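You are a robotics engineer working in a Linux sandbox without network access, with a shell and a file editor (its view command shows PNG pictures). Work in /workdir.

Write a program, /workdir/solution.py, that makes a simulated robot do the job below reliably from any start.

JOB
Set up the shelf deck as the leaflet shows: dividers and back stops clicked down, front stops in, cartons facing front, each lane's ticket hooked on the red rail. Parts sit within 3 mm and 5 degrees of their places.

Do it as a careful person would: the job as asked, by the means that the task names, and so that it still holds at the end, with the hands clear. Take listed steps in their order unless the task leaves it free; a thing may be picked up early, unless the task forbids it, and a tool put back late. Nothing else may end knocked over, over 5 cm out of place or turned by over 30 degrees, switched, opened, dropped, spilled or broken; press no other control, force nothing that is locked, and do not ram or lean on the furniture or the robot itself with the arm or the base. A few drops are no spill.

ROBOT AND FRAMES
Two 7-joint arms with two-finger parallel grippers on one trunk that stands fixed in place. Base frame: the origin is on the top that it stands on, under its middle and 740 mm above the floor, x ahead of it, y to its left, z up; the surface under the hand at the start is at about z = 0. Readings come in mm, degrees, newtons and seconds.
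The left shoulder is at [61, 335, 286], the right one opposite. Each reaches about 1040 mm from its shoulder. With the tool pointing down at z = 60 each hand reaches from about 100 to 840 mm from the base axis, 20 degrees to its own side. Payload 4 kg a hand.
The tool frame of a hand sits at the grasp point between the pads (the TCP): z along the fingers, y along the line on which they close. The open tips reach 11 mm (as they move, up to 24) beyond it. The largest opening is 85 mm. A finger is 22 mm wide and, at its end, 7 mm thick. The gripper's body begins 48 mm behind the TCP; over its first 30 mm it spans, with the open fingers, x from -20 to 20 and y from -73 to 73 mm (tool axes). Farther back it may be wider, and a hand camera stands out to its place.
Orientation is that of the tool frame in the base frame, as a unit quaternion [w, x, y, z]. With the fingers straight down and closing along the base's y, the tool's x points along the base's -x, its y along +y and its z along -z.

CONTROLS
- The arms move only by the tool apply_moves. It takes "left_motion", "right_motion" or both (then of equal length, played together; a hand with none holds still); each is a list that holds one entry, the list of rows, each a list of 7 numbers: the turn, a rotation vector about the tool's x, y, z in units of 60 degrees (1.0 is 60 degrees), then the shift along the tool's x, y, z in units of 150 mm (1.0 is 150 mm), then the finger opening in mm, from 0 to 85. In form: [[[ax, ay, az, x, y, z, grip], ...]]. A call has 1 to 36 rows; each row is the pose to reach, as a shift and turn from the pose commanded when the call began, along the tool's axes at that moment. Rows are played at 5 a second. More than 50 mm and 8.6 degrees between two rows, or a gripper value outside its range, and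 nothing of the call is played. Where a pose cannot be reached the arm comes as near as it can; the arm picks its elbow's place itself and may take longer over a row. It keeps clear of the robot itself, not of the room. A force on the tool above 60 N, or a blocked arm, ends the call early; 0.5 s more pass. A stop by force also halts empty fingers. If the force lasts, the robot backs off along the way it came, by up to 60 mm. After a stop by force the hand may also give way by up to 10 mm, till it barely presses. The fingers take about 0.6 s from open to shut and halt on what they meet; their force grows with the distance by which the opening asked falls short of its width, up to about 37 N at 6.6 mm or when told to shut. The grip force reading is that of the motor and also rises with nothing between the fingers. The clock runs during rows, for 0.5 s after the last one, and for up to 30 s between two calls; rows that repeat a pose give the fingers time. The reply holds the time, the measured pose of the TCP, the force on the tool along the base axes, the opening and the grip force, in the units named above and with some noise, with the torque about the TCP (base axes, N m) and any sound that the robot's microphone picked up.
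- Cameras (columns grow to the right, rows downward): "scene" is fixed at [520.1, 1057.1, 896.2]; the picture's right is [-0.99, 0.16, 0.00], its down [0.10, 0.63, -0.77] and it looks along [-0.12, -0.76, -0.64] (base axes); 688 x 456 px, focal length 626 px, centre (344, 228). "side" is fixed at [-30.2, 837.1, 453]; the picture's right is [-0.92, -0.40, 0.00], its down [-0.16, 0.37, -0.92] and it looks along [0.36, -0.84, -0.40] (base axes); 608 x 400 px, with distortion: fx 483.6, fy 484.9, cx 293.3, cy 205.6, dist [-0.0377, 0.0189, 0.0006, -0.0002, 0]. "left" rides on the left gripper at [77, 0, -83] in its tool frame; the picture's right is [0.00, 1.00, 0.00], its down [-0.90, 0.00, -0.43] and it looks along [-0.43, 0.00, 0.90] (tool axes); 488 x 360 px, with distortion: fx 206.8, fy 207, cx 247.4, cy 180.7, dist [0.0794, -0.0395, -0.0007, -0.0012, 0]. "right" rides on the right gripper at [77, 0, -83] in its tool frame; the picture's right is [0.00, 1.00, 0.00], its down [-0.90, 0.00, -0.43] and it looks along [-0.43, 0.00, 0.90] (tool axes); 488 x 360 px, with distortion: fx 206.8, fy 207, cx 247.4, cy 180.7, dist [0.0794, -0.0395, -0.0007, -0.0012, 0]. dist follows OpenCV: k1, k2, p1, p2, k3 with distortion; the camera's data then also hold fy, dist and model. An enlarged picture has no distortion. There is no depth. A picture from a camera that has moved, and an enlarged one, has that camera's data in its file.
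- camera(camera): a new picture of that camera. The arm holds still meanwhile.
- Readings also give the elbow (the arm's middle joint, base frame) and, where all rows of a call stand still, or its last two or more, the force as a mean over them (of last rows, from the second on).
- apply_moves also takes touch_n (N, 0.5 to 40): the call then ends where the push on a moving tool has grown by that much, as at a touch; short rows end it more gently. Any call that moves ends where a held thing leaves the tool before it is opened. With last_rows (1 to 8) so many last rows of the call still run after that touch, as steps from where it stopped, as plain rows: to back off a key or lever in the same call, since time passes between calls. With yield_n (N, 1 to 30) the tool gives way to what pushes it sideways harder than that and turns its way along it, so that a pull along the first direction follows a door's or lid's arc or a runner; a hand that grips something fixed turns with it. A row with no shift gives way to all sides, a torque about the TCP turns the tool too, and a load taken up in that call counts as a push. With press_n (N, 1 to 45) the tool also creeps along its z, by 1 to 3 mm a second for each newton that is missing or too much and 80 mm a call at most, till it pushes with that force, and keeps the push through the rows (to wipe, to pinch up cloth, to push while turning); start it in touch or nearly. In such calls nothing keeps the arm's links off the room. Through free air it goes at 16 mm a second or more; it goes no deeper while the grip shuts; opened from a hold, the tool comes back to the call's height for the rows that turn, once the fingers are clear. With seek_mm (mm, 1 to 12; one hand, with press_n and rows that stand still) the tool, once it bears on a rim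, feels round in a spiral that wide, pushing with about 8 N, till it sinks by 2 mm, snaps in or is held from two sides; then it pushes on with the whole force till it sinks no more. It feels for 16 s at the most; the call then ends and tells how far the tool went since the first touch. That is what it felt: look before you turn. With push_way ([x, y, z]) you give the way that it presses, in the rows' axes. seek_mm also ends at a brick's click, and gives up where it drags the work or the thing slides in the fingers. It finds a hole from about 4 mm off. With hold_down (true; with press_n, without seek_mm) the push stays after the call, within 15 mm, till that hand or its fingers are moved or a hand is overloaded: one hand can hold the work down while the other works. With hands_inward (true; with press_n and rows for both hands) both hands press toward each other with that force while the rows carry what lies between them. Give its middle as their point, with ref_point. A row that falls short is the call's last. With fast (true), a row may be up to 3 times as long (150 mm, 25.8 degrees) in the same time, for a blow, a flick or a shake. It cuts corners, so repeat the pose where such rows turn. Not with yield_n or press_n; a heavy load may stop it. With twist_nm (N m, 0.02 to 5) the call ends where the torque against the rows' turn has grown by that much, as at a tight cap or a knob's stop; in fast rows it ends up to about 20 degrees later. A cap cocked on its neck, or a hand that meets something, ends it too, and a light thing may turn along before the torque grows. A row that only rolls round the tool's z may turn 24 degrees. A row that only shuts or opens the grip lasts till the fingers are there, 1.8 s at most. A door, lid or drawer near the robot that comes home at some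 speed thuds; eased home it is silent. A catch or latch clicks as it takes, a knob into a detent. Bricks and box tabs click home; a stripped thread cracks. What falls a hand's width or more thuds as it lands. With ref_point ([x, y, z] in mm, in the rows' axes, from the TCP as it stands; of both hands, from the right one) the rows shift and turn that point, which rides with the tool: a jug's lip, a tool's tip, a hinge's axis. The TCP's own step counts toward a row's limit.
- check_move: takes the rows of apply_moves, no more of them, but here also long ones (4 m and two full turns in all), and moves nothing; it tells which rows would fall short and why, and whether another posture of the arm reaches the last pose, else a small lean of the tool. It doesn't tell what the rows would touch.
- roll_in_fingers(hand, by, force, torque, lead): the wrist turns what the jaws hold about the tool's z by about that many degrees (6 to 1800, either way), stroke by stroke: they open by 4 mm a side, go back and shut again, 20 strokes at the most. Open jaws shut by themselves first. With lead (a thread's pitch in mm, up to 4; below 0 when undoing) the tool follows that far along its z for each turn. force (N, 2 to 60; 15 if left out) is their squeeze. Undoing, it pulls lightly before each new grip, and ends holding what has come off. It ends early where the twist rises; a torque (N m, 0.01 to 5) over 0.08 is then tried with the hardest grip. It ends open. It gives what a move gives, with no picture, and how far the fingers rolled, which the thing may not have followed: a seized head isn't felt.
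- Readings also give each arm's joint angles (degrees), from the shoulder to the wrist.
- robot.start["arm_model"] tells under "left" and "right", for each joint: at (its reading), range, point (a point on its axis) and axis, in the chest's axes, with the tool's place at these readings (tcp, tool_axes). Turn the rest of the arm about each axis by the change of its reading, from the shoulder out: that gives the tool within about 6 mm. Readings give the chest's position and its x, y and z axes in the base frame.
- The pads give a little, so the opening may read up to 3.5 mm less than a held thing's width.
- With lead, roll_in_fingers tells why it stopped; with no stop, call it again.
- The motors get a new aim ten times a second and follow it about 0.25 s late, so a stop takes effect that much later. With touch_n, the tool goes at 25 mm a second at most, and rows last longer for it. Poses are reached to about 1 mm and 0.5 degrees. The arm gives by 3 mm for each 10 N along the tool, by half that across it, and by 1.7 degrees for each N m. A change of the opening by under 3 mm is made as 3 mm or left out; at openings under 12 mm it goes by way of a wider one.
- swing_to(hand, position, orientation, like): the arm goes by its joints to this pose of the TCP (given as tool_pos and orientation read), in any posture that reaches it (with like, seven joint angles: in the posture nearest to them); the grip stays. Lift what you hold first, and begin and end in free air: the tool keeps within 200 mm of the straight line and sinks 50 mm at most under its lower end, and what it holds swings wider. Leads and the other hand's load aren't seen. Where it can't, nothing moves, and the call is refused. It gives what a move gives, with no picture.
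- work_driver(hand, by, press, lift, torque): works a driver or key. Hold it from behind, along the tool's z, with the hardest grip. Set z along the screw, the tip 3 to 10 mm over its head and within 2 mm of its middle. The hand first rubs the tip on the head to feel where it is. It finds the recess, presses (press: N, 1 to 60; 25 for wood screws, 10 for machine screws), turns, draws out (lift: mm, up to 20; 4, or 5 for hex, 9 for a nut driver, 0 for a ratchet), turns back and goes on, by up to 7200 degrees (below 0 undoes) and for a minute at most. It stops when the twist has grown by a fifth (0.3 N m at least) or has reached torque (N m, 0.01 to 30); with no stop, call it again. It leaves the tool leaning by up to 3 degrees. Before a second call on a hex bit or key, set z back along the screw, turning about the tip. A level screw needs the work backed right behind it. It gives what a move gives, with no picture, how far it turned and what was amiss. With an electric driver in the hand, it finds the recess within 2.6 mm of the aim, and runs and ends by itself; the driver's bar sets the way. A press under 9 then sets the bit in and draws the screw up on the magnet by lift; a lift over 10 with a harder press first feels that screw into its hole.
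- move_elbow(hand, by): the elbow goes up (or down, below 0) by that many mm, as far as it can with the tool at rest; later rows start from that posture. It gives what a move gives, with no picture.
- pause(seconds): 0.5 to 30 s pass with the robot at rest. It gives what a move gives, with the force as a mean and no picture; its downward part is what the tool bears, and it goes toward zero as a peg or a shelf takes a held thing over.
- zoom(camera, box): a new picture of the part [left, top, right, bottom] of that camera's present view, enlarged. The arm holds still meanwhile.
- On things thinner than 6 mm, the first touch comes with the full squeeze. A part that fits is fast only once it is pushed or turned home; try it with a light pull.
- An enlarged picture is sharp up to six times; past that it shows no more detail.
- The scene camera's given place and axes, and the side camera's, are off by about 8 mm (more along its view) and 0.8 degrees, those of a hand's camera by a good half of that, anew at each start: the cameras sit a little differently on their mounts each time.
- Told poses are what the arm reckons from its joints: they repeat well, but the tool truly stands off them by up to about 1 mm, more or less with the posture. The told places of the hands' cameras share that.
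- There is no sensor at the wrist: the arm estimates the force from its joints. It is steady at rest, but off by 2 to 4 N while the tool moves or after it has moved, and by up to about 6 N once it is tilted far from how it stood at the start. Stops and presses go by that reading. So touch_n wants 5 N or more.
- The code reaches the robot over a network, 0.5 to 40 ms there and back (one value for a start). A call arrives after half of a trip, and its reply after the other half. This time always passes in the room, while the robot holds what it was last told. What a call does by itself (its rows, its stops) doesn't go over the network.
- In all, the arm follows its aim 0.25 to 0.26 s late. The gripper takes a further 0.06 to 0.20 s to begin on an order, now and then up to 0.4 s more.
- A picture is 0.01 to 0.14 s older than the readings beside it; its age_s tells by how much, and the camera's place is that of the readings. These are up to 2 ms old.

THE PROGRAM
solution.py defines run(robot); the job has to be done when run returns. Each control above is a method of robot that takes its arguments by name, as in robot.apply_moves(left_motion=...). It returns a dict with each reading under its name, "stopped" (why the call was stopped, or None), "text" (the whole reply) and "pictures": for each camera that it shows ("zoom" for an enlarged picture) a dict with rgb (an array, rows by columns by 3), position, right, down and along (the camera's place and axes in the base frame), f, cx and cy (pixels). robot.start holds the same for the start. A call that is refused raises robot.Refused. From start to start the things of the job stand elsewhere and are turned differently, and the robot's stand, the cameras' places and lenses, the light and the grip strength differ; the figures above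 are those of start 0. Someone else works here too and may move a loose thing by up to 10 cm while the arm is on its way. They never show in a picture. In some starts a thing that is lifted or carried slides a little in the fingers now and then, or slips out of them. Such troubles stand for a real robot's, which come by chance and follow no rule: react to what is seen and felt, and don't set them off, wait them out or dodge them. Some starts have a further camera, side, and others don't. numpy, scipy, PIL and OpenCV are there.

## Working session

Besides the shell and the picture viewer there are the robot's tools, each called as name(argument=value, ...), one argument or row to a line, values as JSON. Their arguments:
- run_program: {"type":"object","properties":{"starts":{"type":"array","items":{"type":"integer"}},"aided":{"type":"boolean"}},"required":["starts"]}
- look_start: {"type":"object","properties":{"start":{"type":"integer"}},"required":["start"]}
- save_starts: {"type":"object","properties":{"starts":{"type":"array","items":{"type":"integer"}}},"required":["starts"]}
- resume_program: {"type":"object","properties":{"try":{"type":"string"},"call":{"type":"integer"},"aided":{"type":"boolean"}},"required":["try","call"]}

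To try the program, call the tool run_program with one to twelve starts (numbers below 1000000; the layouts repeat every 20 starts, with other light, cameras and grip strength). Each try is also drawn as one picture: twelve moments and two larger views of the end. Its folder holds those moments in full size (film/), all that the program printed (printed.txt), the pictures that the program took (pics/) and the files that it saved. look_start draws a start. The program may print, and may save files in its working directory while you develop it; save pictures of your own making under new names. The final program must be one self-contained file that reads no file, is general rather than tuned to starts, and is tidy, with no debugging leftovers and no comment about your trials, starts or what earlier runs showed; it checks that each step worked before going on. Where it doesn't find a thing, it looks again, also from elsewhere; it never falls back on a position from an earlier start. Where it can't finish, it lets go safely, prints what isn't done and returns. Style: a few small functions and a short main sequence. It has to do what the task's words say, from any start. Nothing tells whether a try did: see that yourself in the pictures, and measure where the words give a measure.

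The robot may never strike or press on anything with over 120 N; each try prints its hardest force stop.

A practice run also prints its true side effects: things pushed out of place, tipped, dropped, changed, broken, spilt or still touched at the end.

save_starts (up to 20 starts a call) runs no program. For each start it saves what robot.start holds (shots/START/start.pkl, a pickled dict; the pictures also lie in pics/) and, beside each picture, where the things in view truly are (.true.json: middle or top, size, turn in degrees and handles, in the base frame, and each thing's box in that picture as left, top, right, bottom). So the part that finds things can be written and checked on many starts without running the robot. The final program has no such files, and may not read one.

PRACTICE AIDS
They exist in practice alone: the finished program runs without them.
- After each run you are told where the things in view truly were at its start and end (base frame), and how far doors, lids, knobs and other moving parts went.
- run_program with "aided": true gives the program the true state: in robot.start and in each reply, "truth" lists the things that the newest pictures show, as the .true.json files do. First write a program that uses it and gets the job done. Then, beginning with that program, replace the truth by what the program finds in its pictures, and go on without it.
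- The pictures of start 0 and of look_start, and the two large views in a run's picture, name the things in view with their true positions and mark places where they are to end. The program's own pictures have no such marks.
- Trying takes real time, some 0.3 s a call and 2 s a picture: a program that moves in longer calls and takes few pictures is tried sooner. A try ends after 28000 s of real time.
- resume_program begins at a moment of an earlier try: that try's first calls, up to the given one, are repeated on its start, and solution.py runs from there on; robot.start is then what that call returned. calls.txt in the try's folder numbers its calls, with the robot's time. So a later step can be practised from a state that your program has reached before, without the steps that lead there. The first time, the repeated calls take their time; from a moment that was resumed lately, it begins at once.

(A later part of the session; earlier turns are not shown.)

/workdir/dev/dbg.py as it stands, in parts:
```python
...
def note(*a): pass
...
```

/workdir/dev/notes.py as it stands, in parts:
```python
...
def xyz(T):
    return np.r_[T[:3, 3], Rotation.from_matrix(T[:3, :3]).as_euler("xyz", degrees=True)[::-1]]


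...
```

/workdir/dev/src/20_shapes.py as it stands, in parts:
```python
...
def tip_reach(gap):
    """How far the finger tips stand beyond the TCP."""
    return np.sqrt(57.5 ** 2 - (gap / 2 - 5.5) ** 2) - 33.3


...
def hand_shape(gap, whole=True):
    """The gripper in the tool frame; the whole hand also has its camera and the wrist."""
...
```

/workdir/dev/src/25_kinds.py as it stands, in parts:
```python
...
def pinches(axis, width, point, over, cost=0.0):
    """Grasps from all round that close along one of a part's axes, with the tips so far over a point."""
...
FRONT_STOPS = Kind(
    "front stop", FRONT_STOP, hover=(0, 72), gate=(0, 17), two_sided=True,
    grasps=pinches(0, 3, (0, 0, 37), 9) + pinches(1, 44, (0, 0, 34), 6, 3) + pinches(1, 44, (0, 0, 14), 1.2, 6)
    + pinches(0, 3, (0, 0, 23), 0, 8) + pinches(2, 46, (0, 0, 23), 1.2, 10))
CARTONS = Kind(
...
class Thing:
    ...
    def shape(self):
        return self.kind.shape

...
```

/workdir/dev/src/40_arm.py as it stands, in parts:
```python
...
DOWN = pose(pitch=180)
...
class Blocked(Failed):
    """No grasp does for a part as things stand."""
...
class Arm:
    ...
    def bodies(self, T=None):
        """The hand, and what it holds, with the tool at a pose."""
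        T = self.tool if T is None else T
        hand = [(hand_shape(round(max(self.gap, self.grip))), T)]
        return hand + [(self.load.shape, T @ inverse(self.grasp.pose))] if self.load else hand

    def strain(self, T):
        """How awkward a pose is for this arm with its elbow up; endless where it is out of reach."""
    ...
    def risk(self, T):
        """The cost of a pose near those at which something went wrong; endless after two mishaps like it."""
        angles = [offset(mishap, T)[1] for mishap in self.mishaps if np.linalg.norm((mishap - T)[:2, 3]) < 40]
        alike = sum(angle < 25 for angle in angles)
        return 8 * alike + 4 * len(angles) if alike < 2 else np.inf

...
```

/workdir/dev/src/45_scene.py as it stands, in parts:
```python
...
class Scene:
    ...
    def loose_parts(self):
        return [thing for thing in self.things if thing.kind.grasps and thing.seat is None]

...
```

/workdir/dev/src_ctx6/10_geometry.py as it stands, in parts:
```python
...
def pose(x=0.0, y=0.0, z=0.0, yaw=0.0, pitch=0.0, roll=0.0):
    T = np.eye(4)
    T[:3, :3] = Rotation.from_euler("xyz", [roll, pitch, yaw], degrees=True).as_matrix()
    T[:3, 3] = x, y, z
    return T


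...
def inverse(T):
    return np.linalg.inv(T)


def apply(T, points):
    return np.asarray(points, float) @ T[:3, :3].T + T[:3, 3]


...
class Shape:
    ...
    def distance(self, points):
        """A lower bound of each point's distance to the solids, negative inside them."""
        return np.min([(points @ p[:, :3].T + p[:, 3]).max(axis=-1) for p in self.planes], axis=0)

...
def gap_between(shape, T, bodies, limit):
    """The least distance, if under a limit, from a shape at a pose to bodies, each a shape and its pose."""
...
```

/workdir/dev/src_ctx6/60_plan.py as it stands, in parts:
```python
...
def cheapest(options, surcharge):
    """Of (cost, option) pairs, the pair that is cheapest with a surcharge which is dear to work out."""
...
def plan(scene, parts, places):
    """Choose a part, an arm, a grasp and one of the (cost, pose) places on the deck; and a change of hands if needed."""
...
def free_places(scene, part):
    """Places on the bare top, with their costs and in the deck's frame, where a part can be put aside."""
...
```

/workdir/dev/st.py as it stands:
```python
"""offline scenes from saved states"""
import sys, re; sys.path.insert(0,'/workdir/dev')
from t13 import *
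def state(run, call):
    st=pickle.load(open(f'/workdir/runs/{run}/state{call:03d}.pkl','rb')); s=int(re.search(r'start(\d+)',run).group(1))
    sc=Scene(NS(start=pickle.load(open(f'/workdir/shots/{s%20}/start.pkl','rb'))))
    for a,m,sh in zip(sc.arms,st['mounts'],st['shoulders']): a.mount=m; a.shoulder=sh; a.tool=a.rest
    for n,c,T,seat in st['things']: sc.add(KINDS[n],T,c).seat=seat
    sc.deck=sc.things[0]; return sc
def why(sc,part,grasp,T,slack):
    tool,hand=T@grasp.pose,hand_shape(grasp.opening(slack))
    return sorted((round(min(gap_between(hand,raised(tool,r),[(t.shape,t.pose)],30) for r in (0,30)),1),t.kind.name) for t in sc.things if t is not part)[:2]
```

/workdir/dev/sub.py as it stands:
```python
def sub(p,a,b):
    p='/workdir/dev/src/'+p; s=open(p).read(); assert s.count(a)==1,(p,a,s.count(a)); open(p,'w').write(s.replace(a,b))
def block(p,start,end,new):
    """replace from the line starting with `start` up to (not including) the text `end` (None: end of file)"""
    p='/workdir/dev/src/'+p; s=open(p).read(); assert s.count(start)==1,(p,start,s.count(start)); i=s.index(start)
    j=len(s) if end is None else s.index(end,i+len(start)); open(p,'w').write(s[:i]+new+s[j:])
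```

```bash
cd /workdir && python3 - <<'E'
import sys; sys.path.insert(0,'dev')
from sub import *
block('60_plan.py','def plan_drag(',None,'''def slides(part, way, others):
    """Shifts along the top that lead a part to where it has most room in a direction, and that room."""
    shifts = [pose(*apply(pose(yaw=way), [length, 0, 0])) for length in range(0, 91, 15)]
    gaps = [0.0, *itertools.takewhile(bool, (gap_between(part.shape, shift @ part.pose, others, 35) for shift in shifts[1:]))]
    return shifts[:np.argmax(gaps) + 1], max(gaps)


def plan_drag(scene, part):
    """An arm, a pose of its shut fingers on a part, and a shift along the top that gives the part more room."""
    others, hand = scene.bodies(part) + scene.posts, hand_shape(0)
    line = part.middle + np.outer(np.arange(0, 60, 0.5), [0, 0, 1])
    top = line[np.flatnonzero(np.r_[True, part.shape.distance(apply(inverse(part.pose), line[1:])) < 0])[-1]]
    options = []
    for way in range(0, 360, 10):
        shifts, room = slides(part, way, others)
        for arm, lean, turn in itertools.product(scene.arms, (0, 25), range(0, 360, 45)) if room > 4 else ():
            T = pose(*top, yaw=way, pitch=lean) @ pose(z=tip_reach(0), yaw=turn) @ DOWN
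            cost = arm.strain(T) + arm.strain(shifts[-1] @ T) + arm.risk(T) + lean / 10 + len(shifts) / 2 - room / 3
            options.append((cost, (arm, T, shifts)))

    def touches(option):
        return np.inf if any(gap_between(hand, shift @ option[1], others, 2) < 2 for shift in option[2]) else 0

    best = cheapest(options, touches)[1]
    if not best:
        raise Blocked(f"there is no way to get at the {part.kind.name}")
    note("DRAG", part.kind.name, best[0].name, best[1] @ DOWN, best[2][-1][:2, 3])  #DEV
    return best[0], part, best[1], best[2][-1]
''')
E
cat dev/resume.py dev/_resume.py | head -60; cd dev; cat > t36.py <<'E'
from st import *
import st
sc=state('021_start49',431)
part=[t for t in sc.loose_parts() if t.kind is FRONT_STOPS][0]
t0=time.time(); r=plan_drag(sc,part); print(r[0].name,xyz(r[2]@DOWN),r[3][:2,3],time.time()-t0)
part.pose=r[3]@part.pose
p=plan(sc,[part],[(0,pose(-62.1,-64,22))]); print(p.arm.name,p.grasp.width,p.final_grasp.width)
E
python3 t36.py
```

```text
"""resume.py RUN_DIR CALL [extra.py]: builds solution.py so that it goes on from the state saved at that call"""
import sys, pickle, subprocess, base64, re
run, call = sys.argv[1], int(sys.argv[2])
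st = pickle.load(open(f'/workdir/runs/{run}/state{call:03d}.pkl', 'rb'))
for l in st['lens']: l['rgb'] = l['rgb'].shape
s = int(re.search(r'start(\d+)', run).group(1))
start = pickle.load(open(f'/workdir/shots/{s % 20}/start.pkl', 'rb'))
st['model'] = {k: start[k] for k in ('arm_model', 'chest position')}
open('/workdir/dev/_resume.py', 'w').write(f'''
import base64
_ST = _pickle.loads(base64.b64decode({base64.b64encode(pickle.dumps(st))!r}))
_run = run
def survey(scene):
    kinds = {{k.name: k for k in globals().values() if isinstance(k, Kind)}}
    for a, m, e, s in zip(scene.arms, _ST["mounts"], _ST["eyes"], _ST["shoulders"]):
        a.mount, a.eye, a.shoulder = m, e, s
    for a, s in zip(scene.arms, _ST["shifts"]):
        a.correct(s)
    for n, c, T, seat in _ST["things"]:
        scene.add(kinds[n], T, c).seat = seat
    scene.deck = scene.things[0]
    return _ST["lanes"]
def run(robot):
    reply = robot.pause(seconds=0.5)
    for l in _ST["lens"]: l["rgb"] = np.zeros(l["rgb"], np.uint8)
    robot.start = dict(reply, pictures=dict(zip(("left", "right"), _ST["lens"])), **_ST["model"])
    _STATE["calls"] = {call} + 1
    _run(robot)
''')
subprocess.run(['sh', '/workdir/dev/build.sh', 'dev/_resume.py'] + sys.argv[3:])

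import base64
_ST = _pickle.loads(base64.b64decode(b'gASVHx4AAAAAAAB9lCiMBm1vdW50c5RdlCiMFm51bXB5Ll9jb3JlLm11bHRpYXJyYXmUjAxfcmVjb25zdHJ1Y3SUk5SMBW51bXB5lIwHbmRhcnJheZSTlEsAhZRDAWKUh5RSlChLAUsESwSGlGgGjAVkdHlwZZSTlIwCZjiUiYiHlFKUKEsDjAE8lE5OTkr/////Sv////9LAHSUYolDgKevNJem/+8/nd8+3F4jdL8xXb5D8gGAP9TXPCeCuhXAjRszDAkzdD9X4Z694v/vPzJTyXCNBF+/hHVn/IXPFcBTZ+KwBPp/vxapPbfipV8/RrsKLrz/7z+wPsWqu1wMQAAAAAAAAAAAAAAAAAAAAAAAAAAAAAAAAAAAAAAAAPA/lHSUYmgFaAhLAIWUaAqHlFKUKEsBSwRLBIaUaBKJQ4DPhFto7P/vP/7W7AoDj2U/f4Hui2kXbL9mWQq/Gg36v3QCWBKPd2W/hOXjpO3/7z8IfFI0OrhqP+dm6UrJzAtAobfIvlkpbD9ONGSGUaVqv1XdsIPo/+8/CuwK9XssI8AAAAAAAAAAAAAAAAAAAAAAAAAAAAAAAAAAAAAAAADwP5R0lGJljARsZW5zlF2UKH2UKIwIcG9zaXRpb26UaAVoCEsAhZRoCoeUUpQoSwFLA4WUaBKJQxhmZmZmZm52QJqZmZmZaWJAmpmZmZkxeUCUdJRijAVyaWdodJRoBWgISwCFlGgKh5RSlChLAUsDhZRoEolDGGEyVTAqqVO/AAAAAAAA8D8tQxzr4jYqv5R0lGKMBGRvd26UaAVoCEsAhZRoCoeUUpQoSwFLA4WUaBKJQxg7cM6I0t7sP2EyVTAqqVM/845TdCSX2z+UdJRijAVhbG9uZ5RoBWgISwCFlGgKh5RSlChLAUsDhZRoEolDGPOOU3Qkl9s/YTJVMCqpMz8dyeU/pN/sv5R0lGKMAWaUR0Bp2ZmZmZmajAJjeJRHQG7szMzMzM2MAmN5lEdAZpZmZmZmZowCZnmUR0Bp4AAAAAAAjARkaXN0lGgFaAhLAIWUaAqHlFKUKEsBSwWFlGgSiUMoFmpN845TtD/TTWIQWDmkv8e6uI0G8Ea/YTJVMCqpU78AAAAAAAAAAJR0lGKMBW1vZGVslIwGcmFkaWFslIwFYWdlX3OURz+1gQYk3S8bjANyZ2KUTWgBTegBSwOHlHV9lCiMCHBvc2l0aW9ulGgFaAhLAIWUaAqHlFKUKEsBSwOFlGgSiUMYMzMzMzMreUDNzMzMzARwwDMzMzMzC3hAlHSUYowFcmlnaHSUaAVoCEsAhZRoCoeUUpQoSwFLA4WUaBKJQxjHuriNBvBWvwAAAAAAAPA/LUMc6+I2Kj+UdJRijARkb3dulGgFaAhLAIWUaAqHlFKUKEsBSwOFlGgSiUMYWRe30QDe7D9hMlUwKqlTPwRWDi2ynds/lHSUYowFYWxvbmeUaAVoCEsAhZRoCoeUUpQoSwFLA4WUaBKJQxgEVg4tsp3bPy1DHOviNko/WRe30QDe7L+UdJRiaDxHQGnZmZmZmZqMAmN4lEdAbuzMzMzMzYwCY3mUR0BmlmZmZmZmjAJmeZRHQGngAAAAAACMBGRpc3SUaAVoCEsAhZRoCoeUUpQoSwFLBYWUaBKJQygWak3zjlO0P9NNYhBYOaS/x7q4jQbwRr9hMlUwKqlTvwAAAAAAAAAAlHSUYowFbW9kZWyUjAZyYWRpYWyUjAVhZ2Vfc5RHP7U/fO2RaHNoSk1oAU3oAUsDh5R1ZYwEZXllc5RdlChoBWgISwCFlGgKh5RSlChLAUsESwSGlGgSiUOA8LGYAsPCUz/KReBelt/sv/y8WPV7l9u/nJmZmZkZU0AWAh9s/v/vPxCKwmdZaFM/AOxYmc/eND8AmJmZmZnZvwDw5y4bRi0/MSSFNXyX278cdHrxl9/sP2hmZmZm5lTAAAAAAAAAAAAAAAAAAAAAAAAAAAAAAAAAAAAAAAAA8D+UdJRiaAVoCEsAhZRoCoeUUpQoSwFLBEsEhpRoEolDgGDT2t44Klc/0kS4IhXe7L9PT63yxJ3bv2hmZmZmJlNAZFJw3P3/7z+gyHxmOnhTPwAb/2oH9kk/AJiZmZmZyb8AKKP2DXgqv2AK5szHndu/kQbJuhbe7D8AAAAAAABVwAAAAAAAAAAAAAAAAAAAAAAAAAAAAAAAAAAAAAAAAPA/lHSUYmWMCXNob3VsZGVyc5RdlChoBWgISwCFlGgKh5RSlChLAUsDhZRoEolDGGZmZmZmZk5AAAAAAAD4dEBmZmZmZt5xQJR0lGJoBWgISwCFlGgKh5RSlChLAUsDhZRoEolDGM3MzMz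MjExAzczMzMzkdMBmZmZmZt5xQJR0lGJljAZ0aGluZ3OUXZQoKIwEZGVja5ROaAVoCEsAhZRoCoeUUpQoSwFLBEsEhpRoEolDgLh2PVv//+8/3Oaoxz5VR7+1iRsxTGk1v4LtFX0WFnZA8Zro57xWRz9g2CIo///vP65LM4qM2kE/Pyp8Owp5UUBDW2ROyWI1P0FtS+V/3EG/z5Kok///7z9E5da7SPCOvwAAAAAAAAAAAAAAAAAAAAAAAAAAAAAAAAAAAAAAAPA/lHSUYk50lCiMB2xlYWZsZXSUTmgFaAhLAIWUaAqHlFKUKEsBSwRLBIaUaBKJQ4BG5a2zrf/vP+CqunC7JIK/AAAAAAAAAACTIagKkUaBQN+qunC7JII/RuWts63/7z8AAAAAAAAAAAQqTc8pKF5AAAAAAAAAAAAAAAAAAAAAAAAAAAAAAPA/AAAAAAAAAAAAAAAAAAAAAAAAAAAAAAAAAAAAAAAAAAAAAAAAAADwP5R0lGJOdJQojAZjYXJ0b26UjARwaW5rlGgFaAhLAIWUaAqHlFKUKEsBSwRLBIaUaA+MAmY4lImIh5RSlChLA2gTTk5OSv////9K/////0sAdJRiiUOAqDqG8r7/7z97M6i3GFtzvwaDJBh3z3m/y0xeY6u4dUAkCn49zVpzP+FSWZXo/+8/z/6K6xczD7+8Ocg0sstgQFWkn7Gvz3k/NoNSfdks/z5rRRtc1v/vP7AMhD7j30BAAAAAAAAAAAAAAAAAAAAAAAAAAAAAAAAAAAAAAAAA8D+UdJRiaKl0lChopWimaAVoCEsAhZRoCoeUUpQoSwFLBEsEhpRorYlDgAtO4Ah3/u8/jSDSO9lrkj+echCD2Ud9P2cyrodDeXNAJcAQp7Bvkr/9JTvrp/7vP1afLbktT2A/hFiWYlm/YEAsSuumECF9v2RazkRPXGG/5vQbQsb/7z9pTQUGqchAQAAAAAAAAAAAAAAAAAAAAAAAAAAAAAAAAAAAAAAAAPA/lHSUYmi0dJQoaKWMBWdyZWVulGgFaAhLAIWUaAqHlFKUKEsBSwRLBIaUaK2JQ4AQF4DV9f/vP+5tXhuOl2a/j/xuzequVz8S2C4HnL91QCr6ELR6nGY/bKErPvX/7z/JZ+8OUZ9av6BbYP7bTlFAnfeWORecV78RmMCqBLBaP91LWgr7/+8/ylx5S0DsQEAAAAAAAAAAAAAAAAAAAAAAAAAAAAAAAAAAAAAAAADwP5R0lGJovHSUKGilaLloBWgISwCFlGgKh5RSlChLAUsESwSGlGgPjAJmOJSJiIeUUpQoSwNoE05OTkr/////Sv////9LAHSUYolDgGm/bPyd/+8/+F99antcg79gtASEY5Vgv4ngfLuVgHNA7AIOJidfgz9CbGyDm//vPygydp6vqGQ/Jn32Ds6eUUBY2e38L2NgP3XuC2OY0GS/IErFCPX/7z8Ce5OzkFpBQAAAAAAAAAAAAAAAAAAAAAAAAAAAAAAAAAAAAAAAAPA/lHSUYmjDdJQoaKWMBGJsdWWUaAVoCEsAhZRoCoeUUpQoSwFLBEsEhpRorYlDgH7L1e5F/+8/wFzVsu+zir/bt1cu+1Zmv7ERqdPsh3NAUJpZ5g++ij+rEggDF//vP/isQb7EcX0/h8tn6Q38FUAtl7WAyJFlP7oUdEBwln2/v+ruA8L/7z9h//8R6NVAQAAAAAAAAAAAAAAAAAAAAAAAAAAAAAAAAAAAAAAAAPA/lHSUYmjPdJQoaKVozGgFaAhLAIWUaAqHlFKUKEsBSwRLBIaUaK2JQ4BDCui2iv3vP913xg8OC5k/kWJyXwPMVj+Stq++XLp1QJ54169VCpm/RH333Ij97z/yn0/tHgtgv8VgJdA3YR1AHI0ncCWTV79IQK7gEIVfP2PeuvL5/+8/t3d0oejzQEAAAAAAAAAAAAAAAAAAAAAAAAAAAAAAAAAAAAAAAADwP5R0lGJo1nSUKIwHZGl2aWRlcpSMBGdyZXmUaAVoCEsAhZRoCoeUUpQoSwFLBEsEhpRorYlDgFQCK+D+/+8/9USJhC5yMb+zgwcHOWVQP8bVAzQRFHZAQ/9lLE2OMT975Xr7/P/vP79XNFgNclu/kq7FmavjQkDv0I+qWGNQv1smNzcsc1s/1PjuAfz/7z9B5iDYN2pBQAAAAAAAAAAAAAAAAAAAAAAAAAAAAAAAAAAAAAAAAPA/lHSUYmjfdJQoaNto3GgFaAhLAIWUaAqHlFKUKEsBSwRLBIaUaK2JQ4CRCO6N6v/vvydv22/nmUY/+1k+aJdOcj+Chugh8BZ2QEsMnbETtUa/qVqu8v7/77/TBetk/7JHv1WdM4QsUzrA9G/U5RBOcj9LHcHC6sxHv2VQOIHq/+8/tpvbzQxwQUA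AAAAAAAAAAAAAAAAAAAAAAAAAAAAAAAAAAAAAAADwP5R0lGJo5nSUKGjbaNxoBWgISwCFlGgKh5RSlChLAUsESwSGlGitiUOAryOuxfn/779KWI18S1JWP3VPV0mwjWA/tLgo9qIRdkAC00LdPXtWv++QEXzl/++/6XbQocXQc7+tUFes4HdZQD2VYBTQf2A/O3YCEarTc79utWct4//vP+m1xA0EREFAAAAAAAAAAAAAAAAAAAAAAAAAAAAAAAAAAAAAAAAA8D+UdJRiaO10lCho22jcaAVoCEsAhZRoCoeUUpQoSwFLBEsEhpRorYlDgMCFAsDv/++/QUOjYvVpOz/ecf8+fghwP+oE+37lEXZAQ9k9rkMzPL+DcZH09f/vv1Wq5ZK+G2m/Q8TQJ2C6ZEDxvNcNIQdwP8A4Sxo6H2m/U5c7Feb/7z8Y7fgaxC9BQAAAAAAAAAAAAAAAAAAAAAAAAAAAAAAAAAAAAAAAAPA/lHSUYmj0dJQojAliYWNrIHN0b3CUjAVibGFja5RoBWgISwCFlGgKh5RSlChLAUsESwSGlGitiUOAIrD55fH/7z9fSJ8A8qFqPywAOnPCzFs//mO0NO0ZeEDwkbmHiqlqv1wWdRvw/+8/B5azqAmAYT9d9WAK4rdgQP2s7nOTr1u/UaBQxpaLYb9X+SQy+P/vPyYeYLsv7kBAAAAAAAAAAAAAAAAAAAAAAAAAAAAAAAAAAAAAAAAA8D+UdJRiaP10lCho+Wj6aAVoCEsAhZRoCoeUUpQoSwFLBEsEhpRorYlDgGa2hQCc/+8/DI6+Fig2dD9QxxKtLEKBv443YY+JJ3hAdS5a8EAKdL8RV+nfzP/vPxill7faZ3Q/WdaMQvpmUUAWVdGL9E6BP9X64GRfPHS/Ycxagpv/7z+9Lli8KzFBQAAAAAAAAAAAAAAAAAAAAAAAAAAAAAAAAAAAAAAAAPA/lHSUYmoEAQAAdJQoaPlo+mgFaAhLAIWUaAqHlFKUKEsBSwRLBIaUaK2JQ4DPLqCI/v/vP7+bO+/EAEo/2Ow9iI66TD81VFif8BN4QB+zB/YL10m/qUjtxN3/7z/cB27hwi13v26DVdgxLhhAuS/3RhvgTL8GNAw7CC13P+aUhJ3d/+8/oKdprJ46QUAAAAAAAAAAAAAAAAAAAAAAAAAAAAAAAAAAAAAAAADwP5R0lGJqCwEAAHSUKIwXcmFjayBvZiB0aGUgZnJvbnQgc3RvcHOUjAR3b29klGgFaAhLAIWUaAqHlFKUKEsBSwRLBIaUaBKJQ4DpkCLR9wXvv59Yq43vYc8/AAAAAAAAAADPwr0OtDd0QJ5Yq43vYc+/6pAi0fcF778AAAAAAAAAALGkwriJoW7AAAAAAAAAAAAAAAAAAAAAAP///////+8/AAAAAAAA0DwAAAAAAAAAAAAAAAAAAAAAAAAAAAAAAAAAAAAAAADwP5R0lGJOdJQojApmcm9udCBzdG9wlE5oBWgISwCFlGgKh5RSlChLAUsESwSGlGitiUOAjl5V3rTy778vbewcLBuMv/z2C2MITKw/n+hw+aIUckDFDk1rEUyLP+tBLpEK/++/7vO+gH3Cfr9oHB4Jr81gQP/NFYGxWKw/kGW340ixe79EwUlxP/PvP4/Bo2t/QDdAAAAAAAAAAAAAAAAAAAAAAAAAAAAAAAAAAAAAAAAA8D+UdJRiahwBAAB0lChqGQEAAE5oBWgISwCFlGgKh5RSlChLAUsESwSGlGitiUOAOjOBav3777/If2FwtF1rv2PGyT5w2p+/uapOXDNDckCxE2QzVrtqP3xRoBLu/++/anvte3rNZD8lSCEJ6nQUQH9Er6+X3J+/ReONcv/1Yz/KjLhbAvzvP0Q9MHeHcTVAAAAAAAAAAAAAAAAAAAAAAAAAAAAAAAAAAAAAAAAA8D+UdJRiaiMBAAB0lChqGQEAAE5oBWgISwCFlGgKh5RSlChLAUsESwSGlGitiUOADNh+jmD57z+h5FuHS65Rv8OyMY+Ik6S/RhFTdp1AckCHKH26VLBTP+Y7JeP0/+8/evNcPfrIaD+W/Jqr+lpRQJv1ytsTk6Q/1KDm5yApab/YbSssWPnvP2uHEjtjIzZAAAAAAAAAAAAAAAAAAAAAAAAAAAAAAAAAAAAAAAAA8D+UdJRiaioBAAB0lCiME3JhY2sgb2YgdGhlIHRpY2tldHOUahEBAABoBWgISwCFlGgKh5RSlChLAUsESwSGlGgSiUOAqLeISI8L7z+CS2kz+AjPPwAAAAAAAAAAZc1iYlv3aECCS2kz+AjPv6i3iEiPC+8/AAAAAAAAAICY5LZSFlFqwAAAAAAAAACAAAAAAAAAAAAAAAAAAADwPwAAAAAAAAAAAAAAAAAAAAAAAAAAAAA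AAAAAAAAAAAAAAAAAAAAA8D+UdJRiTnSUKIwGdGlja2V0lGimaAVoCEsAhZRoCoeUUpQoSwFLBEsEhpRoEolDgKi3iEiPC+8/gUtpM/gIzz8AAAAAAAAAAOlB/xcP/2hAgUtpM/gIz7+ot4hIjwvvPwAAAAAAAAAAiavUu+pQasAAAAAAAAAAAAAAAAAAAAAAAAAAAAAA8D8AAAAAAAA0QAAAAAAAAAAAAAAAAAAAAAAAAAAAAAAAAAAAAAAAAPA/lHSUYk50lChqNwEAAGi5aAVoCEsAhZRoCoeUUpQoSwFLBEsEhpRoEolDgIlnpQL6N+8/bD+L+tsczD8AAAAAAAAAAJXFFIvhxmZAbD+L+tsczL+JZ6UC+jfvPwAAAAAAAAAALy6IfYHnccAAAAAAAAAAAAAAAAAAAAAA////////7z8BAAAAAAA0QAAAAAAAAAAAAAAAAAAAAAAAAAAAAAAAAAAAAAAAAPA/lHSUYk50lChqNwEAAGjMaAVoCEsAhZRoCoeUUpQoSwFLBEsEhpRoEolDgAbS46TMDu8/4gQ2x+/Uzj8AAAAAAAAAAFGbvmNAI2tA4gQ2x+/Uzr8G0uOkzA7vPwAAAAAAAAAA2J0oegrUYMAAAAAAAAAAAAAAAAAAAAAAAQAAAAAA8D8BAAAAAAA0QAAAAAAAAAAAAAAAAAAAAAAAAAAAAAAAAAAAAAAAAPA/lHSUYk50lGWMBWxhbmVzlGimaLlozIeUjAVtb2RlbJR9lCiMCWFybV9tb2RlbJR9lCiMBGxlZnSUfZQojAJhdJRdlChHQCCj1wo9cKRHQDDHrhR64UhHwDewo9cKPXFHQFV3Cj1wo9dHQBseuFHrhR9HQFOx64UeuFJHQGJyPXCj1wpljAVyYW5nZZRdlChdlChHwGXgAAAAAABHQGXgAAAAAABlXZQoR8BfgAAAAAAAR0BfgAAAAAAAZV2UKEfAZeAAAAAAAEdAZeAAAAAAAGVdlChHQAAAAAAAAABHQGIgAAAAAABlXZQoR8Bl4AAAAAAAR0Bl4AAAAAAAZV2UKEfAXUAAAAAAAEdAXUAAAAAAAGVdlChHwGXgAAAAAABHQGXgAAAAAABlZYwFcG9pbnSUXZQoXZQoR0BOAAAAAAAAR0B0oAAAAAAAR8BgCZmZmZmaZV2UKEdATmZmZmZmZkdAdPTMzMzMzUcAAAAAAAAAAGVdlChHQF5zMzMzMzNHQHTMzMzMzM1HQGkwAAAAAABlXZQoR0BmUzMzMzMzR0Bz6ZmZmZmaR0B5OZmZmZmaZV2UKEdAdb5mZmZmZkdAaXMzMzMzM0dAdrzMzMzMzWVdlChHQHs4AAAAAABHQGJ2ZmZmZmZHQHVzMzMzMzNlXZQoR0B7NmZmZmZmR0BicAAAAAAAR0Bl+ZmZmZmaZWWMBGF4aXOUXZQoXZQoRwAAAAAAAAAARwAAAAAAAAAAR7/wAAAAAAAAZV2UKEc/woWHk92X9kc/76n752yLREcAAAAAAAAAAGVdlChHP9JHRTjvNNdHv6Vmz0HyEtdHP+6jBVMmF8JlXZQoRz/ga1Cw8nuzRz/rNnoPkJa8R7+9si0OVgQZZV2UKEc/6n4oJAt4A0e/4NXPqs2ehEe/yOVgQYk3TGVdlChHP+EpXp4bCJpHP+sC3gDRtxdHvyo24uscQy1lXZQoR78aNuLrHEMtR78qNuLrHEMtR7/wAAAAAAAAZWWMBnNsaWRlc5RdlCiJiYmJiYmJZYwDdGNwlF2UKEdAezZmZmZmZkdAYnAAAAAAAEdAQNmZmZmZmmWMCXRvb2xfYXhlc5RdlChdlChHv/AAAAAAAABHAAAAAAAAAABHPxo24uscQy1lXZQoRwAAAAAAAAAARz/wAAAAAAAAR78qNuLrHEMtZV2UKEe/Gjbi6xxDLUe/Kjbi6xxDLUe/8AAAAAAAAGVldYwFcmlnaHSUfZQoalUBAABdlChHwECOFHrhR65HQEB8KPXCj1xHwFIFHrhR64VHQFWMzMzMzM1HQD9mZmZmZmZHQFTlwo9cKPZHQGGJmZmZmZplalcBAABdlChdlChHwGXgAAAAAABHQGXgAAAAAABlXZQoR8BfgAAAAAAAR0BfgAAAAAAAZV2UKEfAZeAAAAAAAEdAZeAAAAAAAGVdlChHQAAAAAAAAABHQGIgAAAAAABlXZQoR8Bl4AAAAAAAR0Bl4AAAAAAAZV2UKEfAXUAAAAAAAEdAXUAAAAAAAGVdlChHwGXgAAAAAABHQGXgAAAAAABlZWpgAQAAXZQoXZQoR0BOAAAAAAAAR8B0oAAAAAAAR8BgCZmZmZmaZV2UKEdATIzMzMzMzUfAdOgAAAAAAEcAAAAAAAAAAGVdlChHQGKwAAAAAABHwHkmZmZmZmZHQGYQAAA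AAABlXZQoR0BuRmZmZmZmR8B8yAAAAAAAR0B2RmZmZmZmZV2UKEdAeOTMzMzMzUfAdDszMzMzM0dAdQZmZmZmZmVdlChHQH3zMzMzMzNHwHAEzMzMzM1HQHRJmZmZmZplXZQoR0B98ZmZmZmaR8BwAzMzMzMzR0BjpmZmZmZmZWVqaQEAAF2UKF2UKEcAAAAAAAAAAEcAAAAAAAAAAEc/8AAAAAAAAGVdlChHP+F6eGwiaApHP+rOcDr7fpFHAAAAAAAAAABlXZQoR7/dK9PDYRNARz/TBVMmF8G+R7/q2RaHKwIMZV2UKEe/4ATqSowVTUc/5jOcDr7fpEc/4JD/lyR0VGVdlChHv+h3mmtQsPJHv+RQSBbwBo5HP7yEtdzGPxRlXZQoR7/kcQyyleniRz/onuy/sVtXRwAAAAAAAAAAZV2UKEe/M6kqMFUyYUe/Kjbi6xxDLUc/8AAAAAAAAGVlanIBAABdlCiJiYmJiYmJZWp0AQAAXZQoR0B98zMzMzMzR8BwAzMzMzMzR0AuMzMzMzMzZWp2AQAAXZQoXZQoR7/wAAAAAAAAR78aNuLrHEMtR78zqSowVTJhZV2UKEe/Gjbi6xxDLUc/8AAAAAAAAEc/Kjbi6xxDLWVdlChHPzOpKjBVMmFHPyo24uscQy1Hv/AAAAAAAABlZXV1jA5jaGVzdCBwb3NpdGlvbpRdlChHgAAAAAAAAABHP8mZmZmZmZpHQHHeZmZmZmZldXUu'))
_run = run
def survey(scene):
    kinds = {k.name: k for k in globals().values() if isinstance(k, Kind)}
    for a, m, e, s in zip(scene.arms, _ST["mounts"], _ST["eyes"], _ST["shoulders"]):
        a.mount, a.eye, a.shoulder = m, e, s
    for n, c, T, seat in _ST["things"]:
        scene.add(kinds[n], T, c).seat = seat
    scene.deck = scene.things[0]
    return _ST["lanes"]
def run(robot):
    reply = robot.pause(seconds=0.5)
    for l in _ST["lens"]: l["rgb"] = np.zeros(l["rgb"], np.uint8)
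    robot.start = dict(reply, pictures=dict(zip(("left", "right"), _ST["lens"])), **_ST["model"])
    _STATE["calls"] = 443 + 1
    _run(robot)
left [ 253.66 -171.28   25.44 -170.     -0.      0.  ] [-13.02  73.86] 0.08616232872009277
front stop None [263 -92 1.0 0.0 -90 14] left total 25 w 44 pick [249 -95 22 -166 -0.0 0.0] put [291 6.2 74 -90 0.1 -0.0] HANDOVER crowd 2.5 1.1 left 44 3
```

```bash
cd /workdir && python3 - <<'E'
import sys; sys.path.insert(0,'dev')
from sub import *
sub('25_kinds.py','''+ pinches(0, 3, (0, 0, 23), 0, 8) + pinches(2, 46, (0, 0, 23), 1.2, 10))''','''+ pinches(1, 44, (0, 0, 32), 1.2, 8) + pinches(0, 3, (0, 0, 23), 0, 8) + pinches(2, 46, (0, 0, 23), 1.2, 10))''')
E
sed -n '430,433p' runs/021_start49/calls.txt | cut -c1-150; sh dev/build.sh; cd dev; python3 - <<'E'
from st import *
sc=state('021_start49',431)
part=[t for t in sc.loose_parts() if t.kind is FRONT_STOPS][0]
try: p=plan(sc,[part],free_places(sc,part))
except Blocked as e: print(e)
E
cd ..; cat > dev/force_drag.py <<'E'
FRONT_STOPS.grasps = [g for g in FRONT_STOPS.grasps if not (g.cost == 8 and g.width == 44)]
E
python3 dev/resume.py 021_start49 431 dev/force_drag.py
```

```text
430 495.9 s zoom
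431 495.9 s zoom
432 505.3 s check_move
433 508.2 s apply_moves
1937 lines
front stop None [276 -166 1.0 0.0 -90 14] left total 27 w 44 pick [245 -173 22 -166 -0.0 0.0] put [383 301 22 -90 0.1 -0.0]  crowd 7.1 2.0 1961 lines
```

resume_program(
  try="021_start49",
  call=431,
)

```text
start 49: the program ran to its end; ended at 1019 s after 389 calls; force stops 0; side effects: none; picture: runs/022_start49/film.png
truly, at the start (base frame, mm): front stop middle [308.0, -136.0, 28.0], turned -95.0 degrees; serum carton middle [426.0, -272.0, 50.0], turned -90.0 degrees; serum carton middle [544.0, -159.0, 50.0], turned -70.0 degrees; price ticket middle [194.0, -143.0, 39.0], turned -70.0 degrees; front stop middle [301.0, -214.0, 28.0], turned -95.0 degrees; serum carton middle [488.0, 15.0, 50.0], turned -92.0 degrees; serum carton middle [483.0, -316.0, 50.0], turned -102.0 degrees; price ticket middle [220.0, -216.0, 39.0], turned -70.0 degrees; front stop middle [294.0, -291.0, 28.0], turned -95.0 degrees; serum carton middle [464.0, -185.0, 50.0], turned 166.0 degrees; serum carton middle [416.0, -110.0, 50.0], turned -76.0 degrees; price ticket middle [167.0, -70.0, 39.0], turned -70.0 degrees; lane divider middle [295.0, 220.0, 29.0], turned -88.0 degrees; lane divider middle [328.0, 287.0, 29.0], turned -87.0 degrees; lane divider middle [230.0, 325.0, 29.0], turned -90.0 degrees; lane divider middle [312.0, 418.0, 29.0], turned -93.0 degrees
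truly, at the end (base frame, mm): front stop middle [291.0, 134.0, 45.0], turned -90.0 degrees; serum carton middle [347.0, 134.0, 84.0], turned -90.0 degrees; serum carton middle [312.0, 134.0, 84.0], turned -90.0 degrees; price ticket middle [268.0, 136.0, 43.0], turned -90.0 degrees; front stop middle [291.0, 7.0, 45.0], turned -90.0 degrees; serum carton middle [346.0, 70.0, 84.0], turned -90.0 degrees; serum carton middle [312.0, 69.0, 84.0], turned -90.0 degrees; price ticket middle [269.0, 70.0, 43.0], turned -90.0 degrees; front stop middle [291.0, 70.0, 45.0], turned -90.0 degrees; serum carton middle [313.0, 6.0, 84.0], turned -90.0 degrees; serum carton middle [348.0, 7.0, 84.0], turned -90.0 degrees; price ticket middle [268.0, 6.0, 43.0], turned -90.0 degrees; lane divider middle [353.0, -26.0, 63.0], turned -90.0 degrees; lane divider middle [353.0, 166.0, 63.0], turned -90.0 degrees; lane divider middle [353.0, 38.0, 63.0], turned -90.0 degrees; lane divider middle [353.0, 102.0, 63.0], turned -90.0 degrees
```

```bash
cd /workdir && grep -v "  go \|anchor\|option\|bearings\|unwound" runs/022_start49/log.txt | cut -c1-220 | head -42; grep -h "sits.*" runs/02[12]_start4[1789]/log.txt | wc -l; for s in 021_start47 021_start48 022_start49; do grep "plan ticket\|  sits\|  hold\|  touch\|  seen" runs/$s/log.txt | tail -18 | cut -c1-200 | grep -A4 "plan ticket" | head -5; done
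```

```text
 502 c432   0.0 ASIDE front stop [276.0 -165.9 1.00 0.00 -90.0 13.6]
 503 c432   0.0 DRAG front stop left [253.7 -171.3 25.4 -170.0 -0.00 0.00] [-13.0 73.9]
 530 c444 519.4 TROUBLE there is no way to bring the front stop to its place
 553 c469 542.0    check ticket [193.5 -141.8 39.0] 0.78 4
 554 c469 542.0    check ticket [220.6 -215.0 39.0] 0.80 4
 554 c469 542.0    check ticket [167.2 -69.0 39.0] 0.76 4
 586 c469 542.0    likely [0.77 0.02] turned [0.66 0.65 0.76 0.77 0.50 0.53 0.53 0.49] [0.66 0.65 0.76 0.77 0.50 0.53 0.53 0.49]
 608 c470 542.0    check: right hand would fall short: row 13, 14, 15 (row 13: joint 6, 7 at its end (1 is at the shoulder); short by 2.0 mm and 30.0 degrees; another posture of the arm reaches the last pose)
 609 c471 542.0    check: right hand would fall short: row 13, 14, 15 (row 13: joint 6, 7 at its end (1 is at the shoulder); short by 1.0 mm and 25.0 degrees; another posture of the arm reaches the last pose)
 610 c472 542.0    check: right hand would fall short: row 13, 14, 15, 16 (row 13: joint 6, 7 at its end (1 is at the shoulder); short by 0.0 mm and 51.0 degrees; another posture of the arm reaches the last pose)
 610 c473 542.0    check: right hand would fall short: row 13, 14, 15 (row 13: joint 6, 7 at its end (1 is at the shoulder); short by 2.0 mm and 30.0 degrees; another posture of the arm reaches the last pose)
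 611 c474 542.0    check: right hand would fall short: row 13, 14, 15 (row 13: joint 6, 7 at its end (1 is at the shoulder); short by 1.0 mm and 25.0 degrees; another posture of the arm reaches the last pose)
 612 c475 542.0    check: right hand would fall short: row 13, 14, 15, 16 (row 13: joint 6, 7 at its end (1 is at the shoulder); short by 0.0 mm and 51.0 degrees; another posture of the arm reaches the last pose)
 650 c498 597.8    likely [0.81] turned [0.68 0.67 0.81 0.81 0.46 0.50 0.50 0.45] [0.68 0.67 0.81 0.81 0.46 0.50 0.50 0.45]
 650 c498 597.8   sighting 0.81 [263.1 -95.1 1.43 67.0 88.5 -126.3]
 650 c498 597.8 FOUND AGAIN front stop [263.1 -95.1 1.00 0.00 90.0 166.7] 0.81
 650 c498 597.8 plan front stop None [263.1 -95.1 1.00 0.00 90.0 166.7] left total 24.3 w 44 pick [249.5 -98.3 21.6 -166.7 -0.00 0.00] put [290.9 6.2 74.0 -89.9 0.07 -0.01] HANDOVER crowd 2.09 1.08
 672 c507 629.8   seen 0.96 [0.20 0.21 -0.04] 0.10
 677 c509 636.8   at [0.82 0.04 0.06 0.00 -0.01 0.29] [-0.10 -0.10 0.70]
 678 c510 638.1   grip 44.0 37.4 [0.00 0.30 0.00]
 694 c517 648.9   hold 2 0.71 [-0.30 0.26 -0.16 -0.04 -0.21 -0.04]
 701 c519 654.3   taker at [-0.07 0.37 0.20 0.20 0.09 0.15]
 704 c520 655.8   grip 2.80 32.2 [-0.20 1.40 4.0]
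 733 c535 676.9   hold 2 0.80 [-0.13 -0.01 0.44 0.04 -0.17 -0.10]
 740 c537 682.2   touch -0.25 [0.70 0.75] [1.40 -1.10 7.6]
 750 c544 687.2   sits 0.74 [0.37 0.43 0.30 -0.25 0.15 0.02] 0.74 0.29
 750 c544 687.2 plan carton pink [426.5 -270.2 0.00 0.41 0.00 0.00] right total 0.41 w 56 pick [426.5 -270.2 101.6 -179.6 0.00 0.00] put [346.2 134.2 135.7 -179.9 -0.01 -0.07]  crowd 0.00 0.09
 754 c549 691.7   seen 0.90 [-0.62 -1.06 -0.02] 0.51
 757 c551 695.6   at [0.24 0.68 0.08 0.00 -0.43 -0.23] [0.20 -0.40 2.10]
 759 c552 697.1   grip 55.7 5.6 [0.40 -0.10 2.70]
 777 c563 709.0   hold 1 0.98 [-0.42 0.16 0.75 -0.06 0.86 0.07]
 777 c563 709.0    print carton pink [343.4 134.7 138.9 0.15 -1.07 0.06] 0 [0.55 0.13 -0.62 -0.39]
 787 c565 715.9   touch -0.01 [1.04 -0.61] [-0.70 -1.30 4.8]
 794 c572 719.8   sits 1.00 [0.69 -0.48 0.80 0.12 -0.54 0.23] 1.02 0.60
 795 c572 719.8 plan carton blue [416.2 -108.2 0.00 13.3 0.00 0.00] right total 0.39 w 56 pick [414.3 -108.7 101.4 -166.7 10.0 0.00] put [344.3 6.2 135.3 -179.9 10.0 -0.07]  crowd 0.03 0.00
 798 c577 723.1   seen 0.96 [0.45 -0.72 0.06] 1.06
 801 c579 728.0   at [0.90 0.02 -0.42 0.13 0.04 -0.05] [0.00 -1.20 0.10]
 803 c580 729.3   grip 55.7 6.5 [0.10 -1.40 0.20]
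 813 c586 734.0   hold 1 0.91 [-0.54 -0.35 0.27 -0.03 0.21 0.05]
 813 c586 734.0    print carton blue [342.3 6.2 138.8 0.17 0.07 -0.04] 0 [0.46 0.15 -0.38 -0.41]
 822 c588 740.8   touch -0.47 [0.77 -0.21] [0.30 -0.80 2.40]
 829 c595 744.8   sits 1.00 [1.49 0.16 0.10 0.15 -0.61 -0.13] 0.97 0.64
76
1454 c929 1231.8 plan ticket pink [127.8 11.7 20.0 4.3 0.00 0.00] right total 6.2 w 48 pick [116.0 10.8 68.9 -175.7 10.0 0.00] put [256.4 233.0 72.8 -179.8 10.0 0.02]  crowd 0.88 3.4
1457 c934 1236.4   seen 0.90 [-0.77 -0.29 -0.01] 0.15
1480 c946 1253.8   hold 2 0.89 [0.14 -0.25 -1.71 -0.02 -0.79 -0.04]
1485 c948 1258.3   touch 1.43 [0.33 -0.04] [0.80 0.00 6.1]
1491 c955 1263.4   sits 0.88 [0.53 -0.60 -0.85 0.02 -0.33 -0.51] 1.13 0.61
1475 c913 1190.2 plan ticket pink [225.8 -188.1 20.0 6.0 0.00 0.00] left total 6.1 w 48 pick [216.9 -189.0 69.1 -174.0 0.00 0.00] put [260.4 137.2 73.1 -180.0 -0.01 0.00]  crowd 0.90 4.1
1485 c923 1203.1   seen 0.99 [0.57 0.28 -0.02] 0.05
1506 c935 1221.2   hold 2 0.95 [-0.22 -0.41 -0.20 -0.05 -0.18 0.04]
1511 c937 1225.6   touch 0.20 [-0.07 0.64] [0.50 0.80 0.40]
1518 c944 1230.1   sits 0.92 [-0.15 1.81 -0.37 -0.34 0.48 0.02] 1.96 0.59
 982 c697 872.1 plan ticket pink [193.6 -141.8 20.0 19.7 0.00 0.00] left total 6.0 w 48 pick [185.1 -144.8 69.1 -160.3 0.00 0.00] put [259.0 134.6 73.2 -180.0 -0.01 -0.07]  crowd 0.90 4.5
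 994 c707 885.5   seen 0.97 [-0.21 0.48 -0.02] 0.78
1017 c719 903.4   hold 2 0.92 [-0.06 -0.03 -1.18 0.01 -0.37 0.00]
1022 c721 908.0   touch 0.98 [-0.31 0.06] [-2.10 -0.50 0.90]
1030 c728 912.5   sits 0.90 [-0.24 0.69 0.42 -0.37 0.41 -0.13] 0.92 0.57
```

```bash
cd /workdir && for s in 021_start41 021_start47 021_start48 022_start49; do echo == $s; awk '/plan ticket/{p=1} p' runs/$s/log.txt | grep "plan ticket\|  sits\|  hold\|  touch\|check ticket\|anchor\|MOVED" | cut -c6-190 | sed 's/\[[^]]*\] \(left\|right\) total/\1/; s/pick \[[^]]*\]//' | tail -32 | grep -v "anchor" ; done; ls runs/021_start47 | grep -v "^s[0-9]\|^state\|^search"
```

```text
== 021_start41
c1141 1499.1 plan ticket pink right 6.5 w 48  put [257.2 234.1 72.9 -180.0 10.0 0.03]  crowd 0.88 3.1
c1164 1528.2   hold 2 0.93 [0.20 0.06 -1.27 -0.01 -0.32 0.04]
c1166 1532.7   touch 1.20 [0.01 0.42] [-2.50 -1.40 6.0]
c1173 1537.9   sits 0.92 [0.49 0.25 0.55 0.08 -0.16 -0.09] 0.74 0.20
c1173 1537.9 plan ticket blue right 4.7 w 48  put [257.2 106.1 72.9 -180.0 10.0 0.03]  crowd 0.88 3.2
c1246 1620.7 plan ticket blue right 4.8 w 48  put [257.2 106.1 72.9 -180.0 10.0 0.03]  crowd 1.01 3.2
c1268 1661.7   hold 2 0.92 [0.16 -0.24 -0.62 0.13 -0.38 -0.08]
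c1270 1666.1   touch 0.09 [0.01 0.75] [-1.30 -0.90 4.0]
c1277 1670.8   sits 0.85 [0.38 0.13 0.04 0.11 -0.40 0.50] 0.27 0.65
c1277 1670.8 plan ticket green left 5.9 w 48  put [260.0 170.1 73.1 -180.0 -0.02 0.03]  crowd 0.90 3.8
c1350 1777.0 plan ticket green right 16.0 w 48  put [246.0 170.1 65.1 -179.9 60.0 0.05]  crowd 3.7 2.3
c1365 1812.8 MOVED deck 0.65 [0.50 0.06 0.31]
c1367 1812.8   hold 2 0.90 [0.29 0.02 -0.14 -0.16 0.24 0.05]
c1369 1817.4   touch 0.87 [0.05 -0.04] [-2.10 -3.3 8.0]
c1376 1822.6   sits 0.81 [0.48 0.11 0.21 -0.05 -1.03 -0.19] 0.28 1.05
c1407 1856.2    check ticket [269.5 233.9 43.5] 0.72 2
c1407 1856.2    check ticket [270.0 105.8 43.1] 0.62 2
c1407 1856.2    check ticket [269.5 169.8 43.2] 0.79 2
== 021_start47
c929 1231.8 plan ticket pink right 6.2 w 48  put [256.4 233.0 72.8 -179.8 10.0 0.02]  crowd 0.88 3.4
c944 1253.8 MOVED deck 0.66 [-0.97 0.09 0.30]
c946 1253.8   hold 2 0.89 [0.14 -0.25 -1.71 -0.02 -0.79 -0.04]
c948 1258.3   touch 1.43 [0.33 -0.04] [0.80 0.00 6.1]
c955 1263.4   sits 0.88 [0.53 -0.60 -0.85 0.02 -0.33 -0.51] 1.13 0.61
c955 1263.4 plan ticket blue right 5.0 w 48  put [256.0 104.6 72.9 -179.6 10.0 0.02]  crowd 0.88 3.6
c970 1281.3 MOVED deck 0.85 [-0.37 0.10 -0.33]
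c972 1281.3   hold 2 0.98 [-0.46 -0.09 -0.27 0.04 -0.53 -0.02]
c974 1285.7   touch 0.23 [0.13 0.10] [0.60 -1.30 4.8]
c981 1290.7   sits 0.81 [0.83 -0.36 0.03 -0.04 -0.53 0.33] 0.74 0.63
c981 1290.7 plan ticket green left 5.2 w 48  put [258.0 169.3 73.1 -179.9 0.01 0.02]  crowd 0.90 3.7
c1001 1323.3 MOVED deck 0.94 [1.28 0.90 0.05]
c1003 1323.3   hold 2 0.93 [0.34 -0.01 -0.74 0.03 0.48 -0.04]
c1005 1327.8   touch 0.86 [0.21 0.45] [-0.20 1.30 4.2]
c1012 1332.4   sits 0.91 [0.00 0.12 0.27 -0.05 0.08 0.51] 0.31 0.51
c1032 1349.9    check ticket [268.4 233.5 42.1] 0.66 2
c1032 1349.9    check ticket [268.2 170.3 43.2] 0.87 2
c1032 1349.9    check ticket [269.0 105.8 43.0] 0.80 2
== 021_start48
c933 1221.2 MOVED deck 0.77 [-0.03 -1.55 -0.14]
c935 1221.2   hold 2 0.95 [-0.22 -0.41 -0.20 -0.05 -0.18 0.04]
c937 1225.6   touch 0.20 [-0.07 0.64] [0.50 0.80 0.40]
c942 1230.1 MOVED deck 0.86 [0.02 -0.91 0.18]
c944 1230.1   sits 0.92 [-0.15 1.81 -0.37 -0.34 0.48 0.02] 1.96 0.59
c944 1230.1 plan ticket blue left 4.8 w 48  put [257.7 6.7 72.9 -179.9 10.0 0.00]  crowd 0.88 3.4
c982 1273.2    check ticket [269.2 136.7 42.6] 0.75 2
c1011 1308.2 plan ticket blue left 30.3 w 38  put [257.7 6.7 72.9 -179.9 10.0 0.00] HANDOVER crowd 2.00 3.4
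c1035 1360.3   hold 2 0.89 [0.46 0.04 -0.59 0.03 0.02 0.02]
c1051 1384.9 MOVED deck 0.85 [-0.30 -0.11 -0.26]
c1053 1384.9   hold 2 0.95 [-1.56 -0.19 1.07 -0.06 -0.15 0.10]
c1055 1389.3   touch -0.67 [0.28 0.58] [1.20 -1.80 3.3]
c1062 1393.9   sits 0.87 [0.74 0.63 -0.85 -0.12 -0.48 0.17] 1.23 0.53
c1062 1393.9 plan ticket green left 7.1 w 48  put [260.1 71.0 73.1 179.8 -0.01 0.00]  crowd 0.90 3.9
c1084 1424.9   hold 2 0.99 [-1.07 -0.21 -0.03 -0.09 -0.38 0.04]
c1086 1429.1   touch -0.29 [-0.04 -1.26] [-1.30 1.60 2.90]
c1093 1433.7   sits 0.78 [-0.00 -0.50 -0.44 -0.05 0.67 -0.80] 0.69 1.04
c1113 1450.7    check ticket [269.2 136.9 42.6] 0.75 2
c1113 1450.7    check ticket [269.3 70.5 42.5] 0.78 2
c1113 1450.7    check ticket [269.4 7.7 42.1] 0.57 2
== 022_start49
c697 872.1 plan ticket pink left 6.0 w 48  put [259.0 134.6 73.2 -180.0 -0.01 -0.07]  crowd 0.90 4.5
c717 903.4 MOVED deck 0.85 [0.53 1.95 0.16]
c719 903.4   hold 2 0.92 [-0.06 -0.03 -1.18 0.01 -0.37 0.00]
c721 908.0   touch 0.98 [-0.31 0.06] [-2.10 -0.50 0.90]
c728 912.5   sits 0.90 [-0.24 0.69 0.42 -0.37 0.41 -0.13] 0.92 0.57
c728 912.5 plan ticket blue left 4.8 w 48  put [257.0 8.2 72.8 -179.8 10.0 -0.07]  crowd 0.88 3.4
c748 940.6 MOVED deck 0.95 [-0.75 -0.69 -0.01]
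c750 940.6   hold 2 0.87 [0.27 0.18 -1.41 0.01 -0.65 0.01]
c752 945.2   touch 1.22 [0.26 -0.45] [0.00 0.90 1.80]
c759 949.8   sits 0.91 [0.50 -0.12 0.08 -0.08 -0.38 -0.18] 0.40 0.43
c759 949.8 plan ticket green left 6.7 w 48  put [258.8 71.6 73.1 -179.8 -0.01 -0.07]  crowd 0.90 4.5
c779 977.4 MOVED deck 0.92 [1.06 0.13 0.04]
c781 977.4   hold 2 0.92 [-0.09 -0.19 -0.72 0.04 -0.13 -0.09]
c783 982.0   touch 0.92 [-0.04 -0.86] [-0.50 0.70 2.60]
c790 986.5   sits 0.95 [0.13 -0.25 -0.02 -0.00 0.01 -0.01] 0.28 0.02
c810 1003.8    check ticket [268.4 136.5 43.5] 0.76 2
c810 1003.8    check ticket [268.9 71.5 43.0] 0.83 2
c810 1003.8    check ticket [269.4 7.6 43.0] 0.80 2
calls.txt
film
film.png
log.txt
pics
printed.txt
solution.py
```

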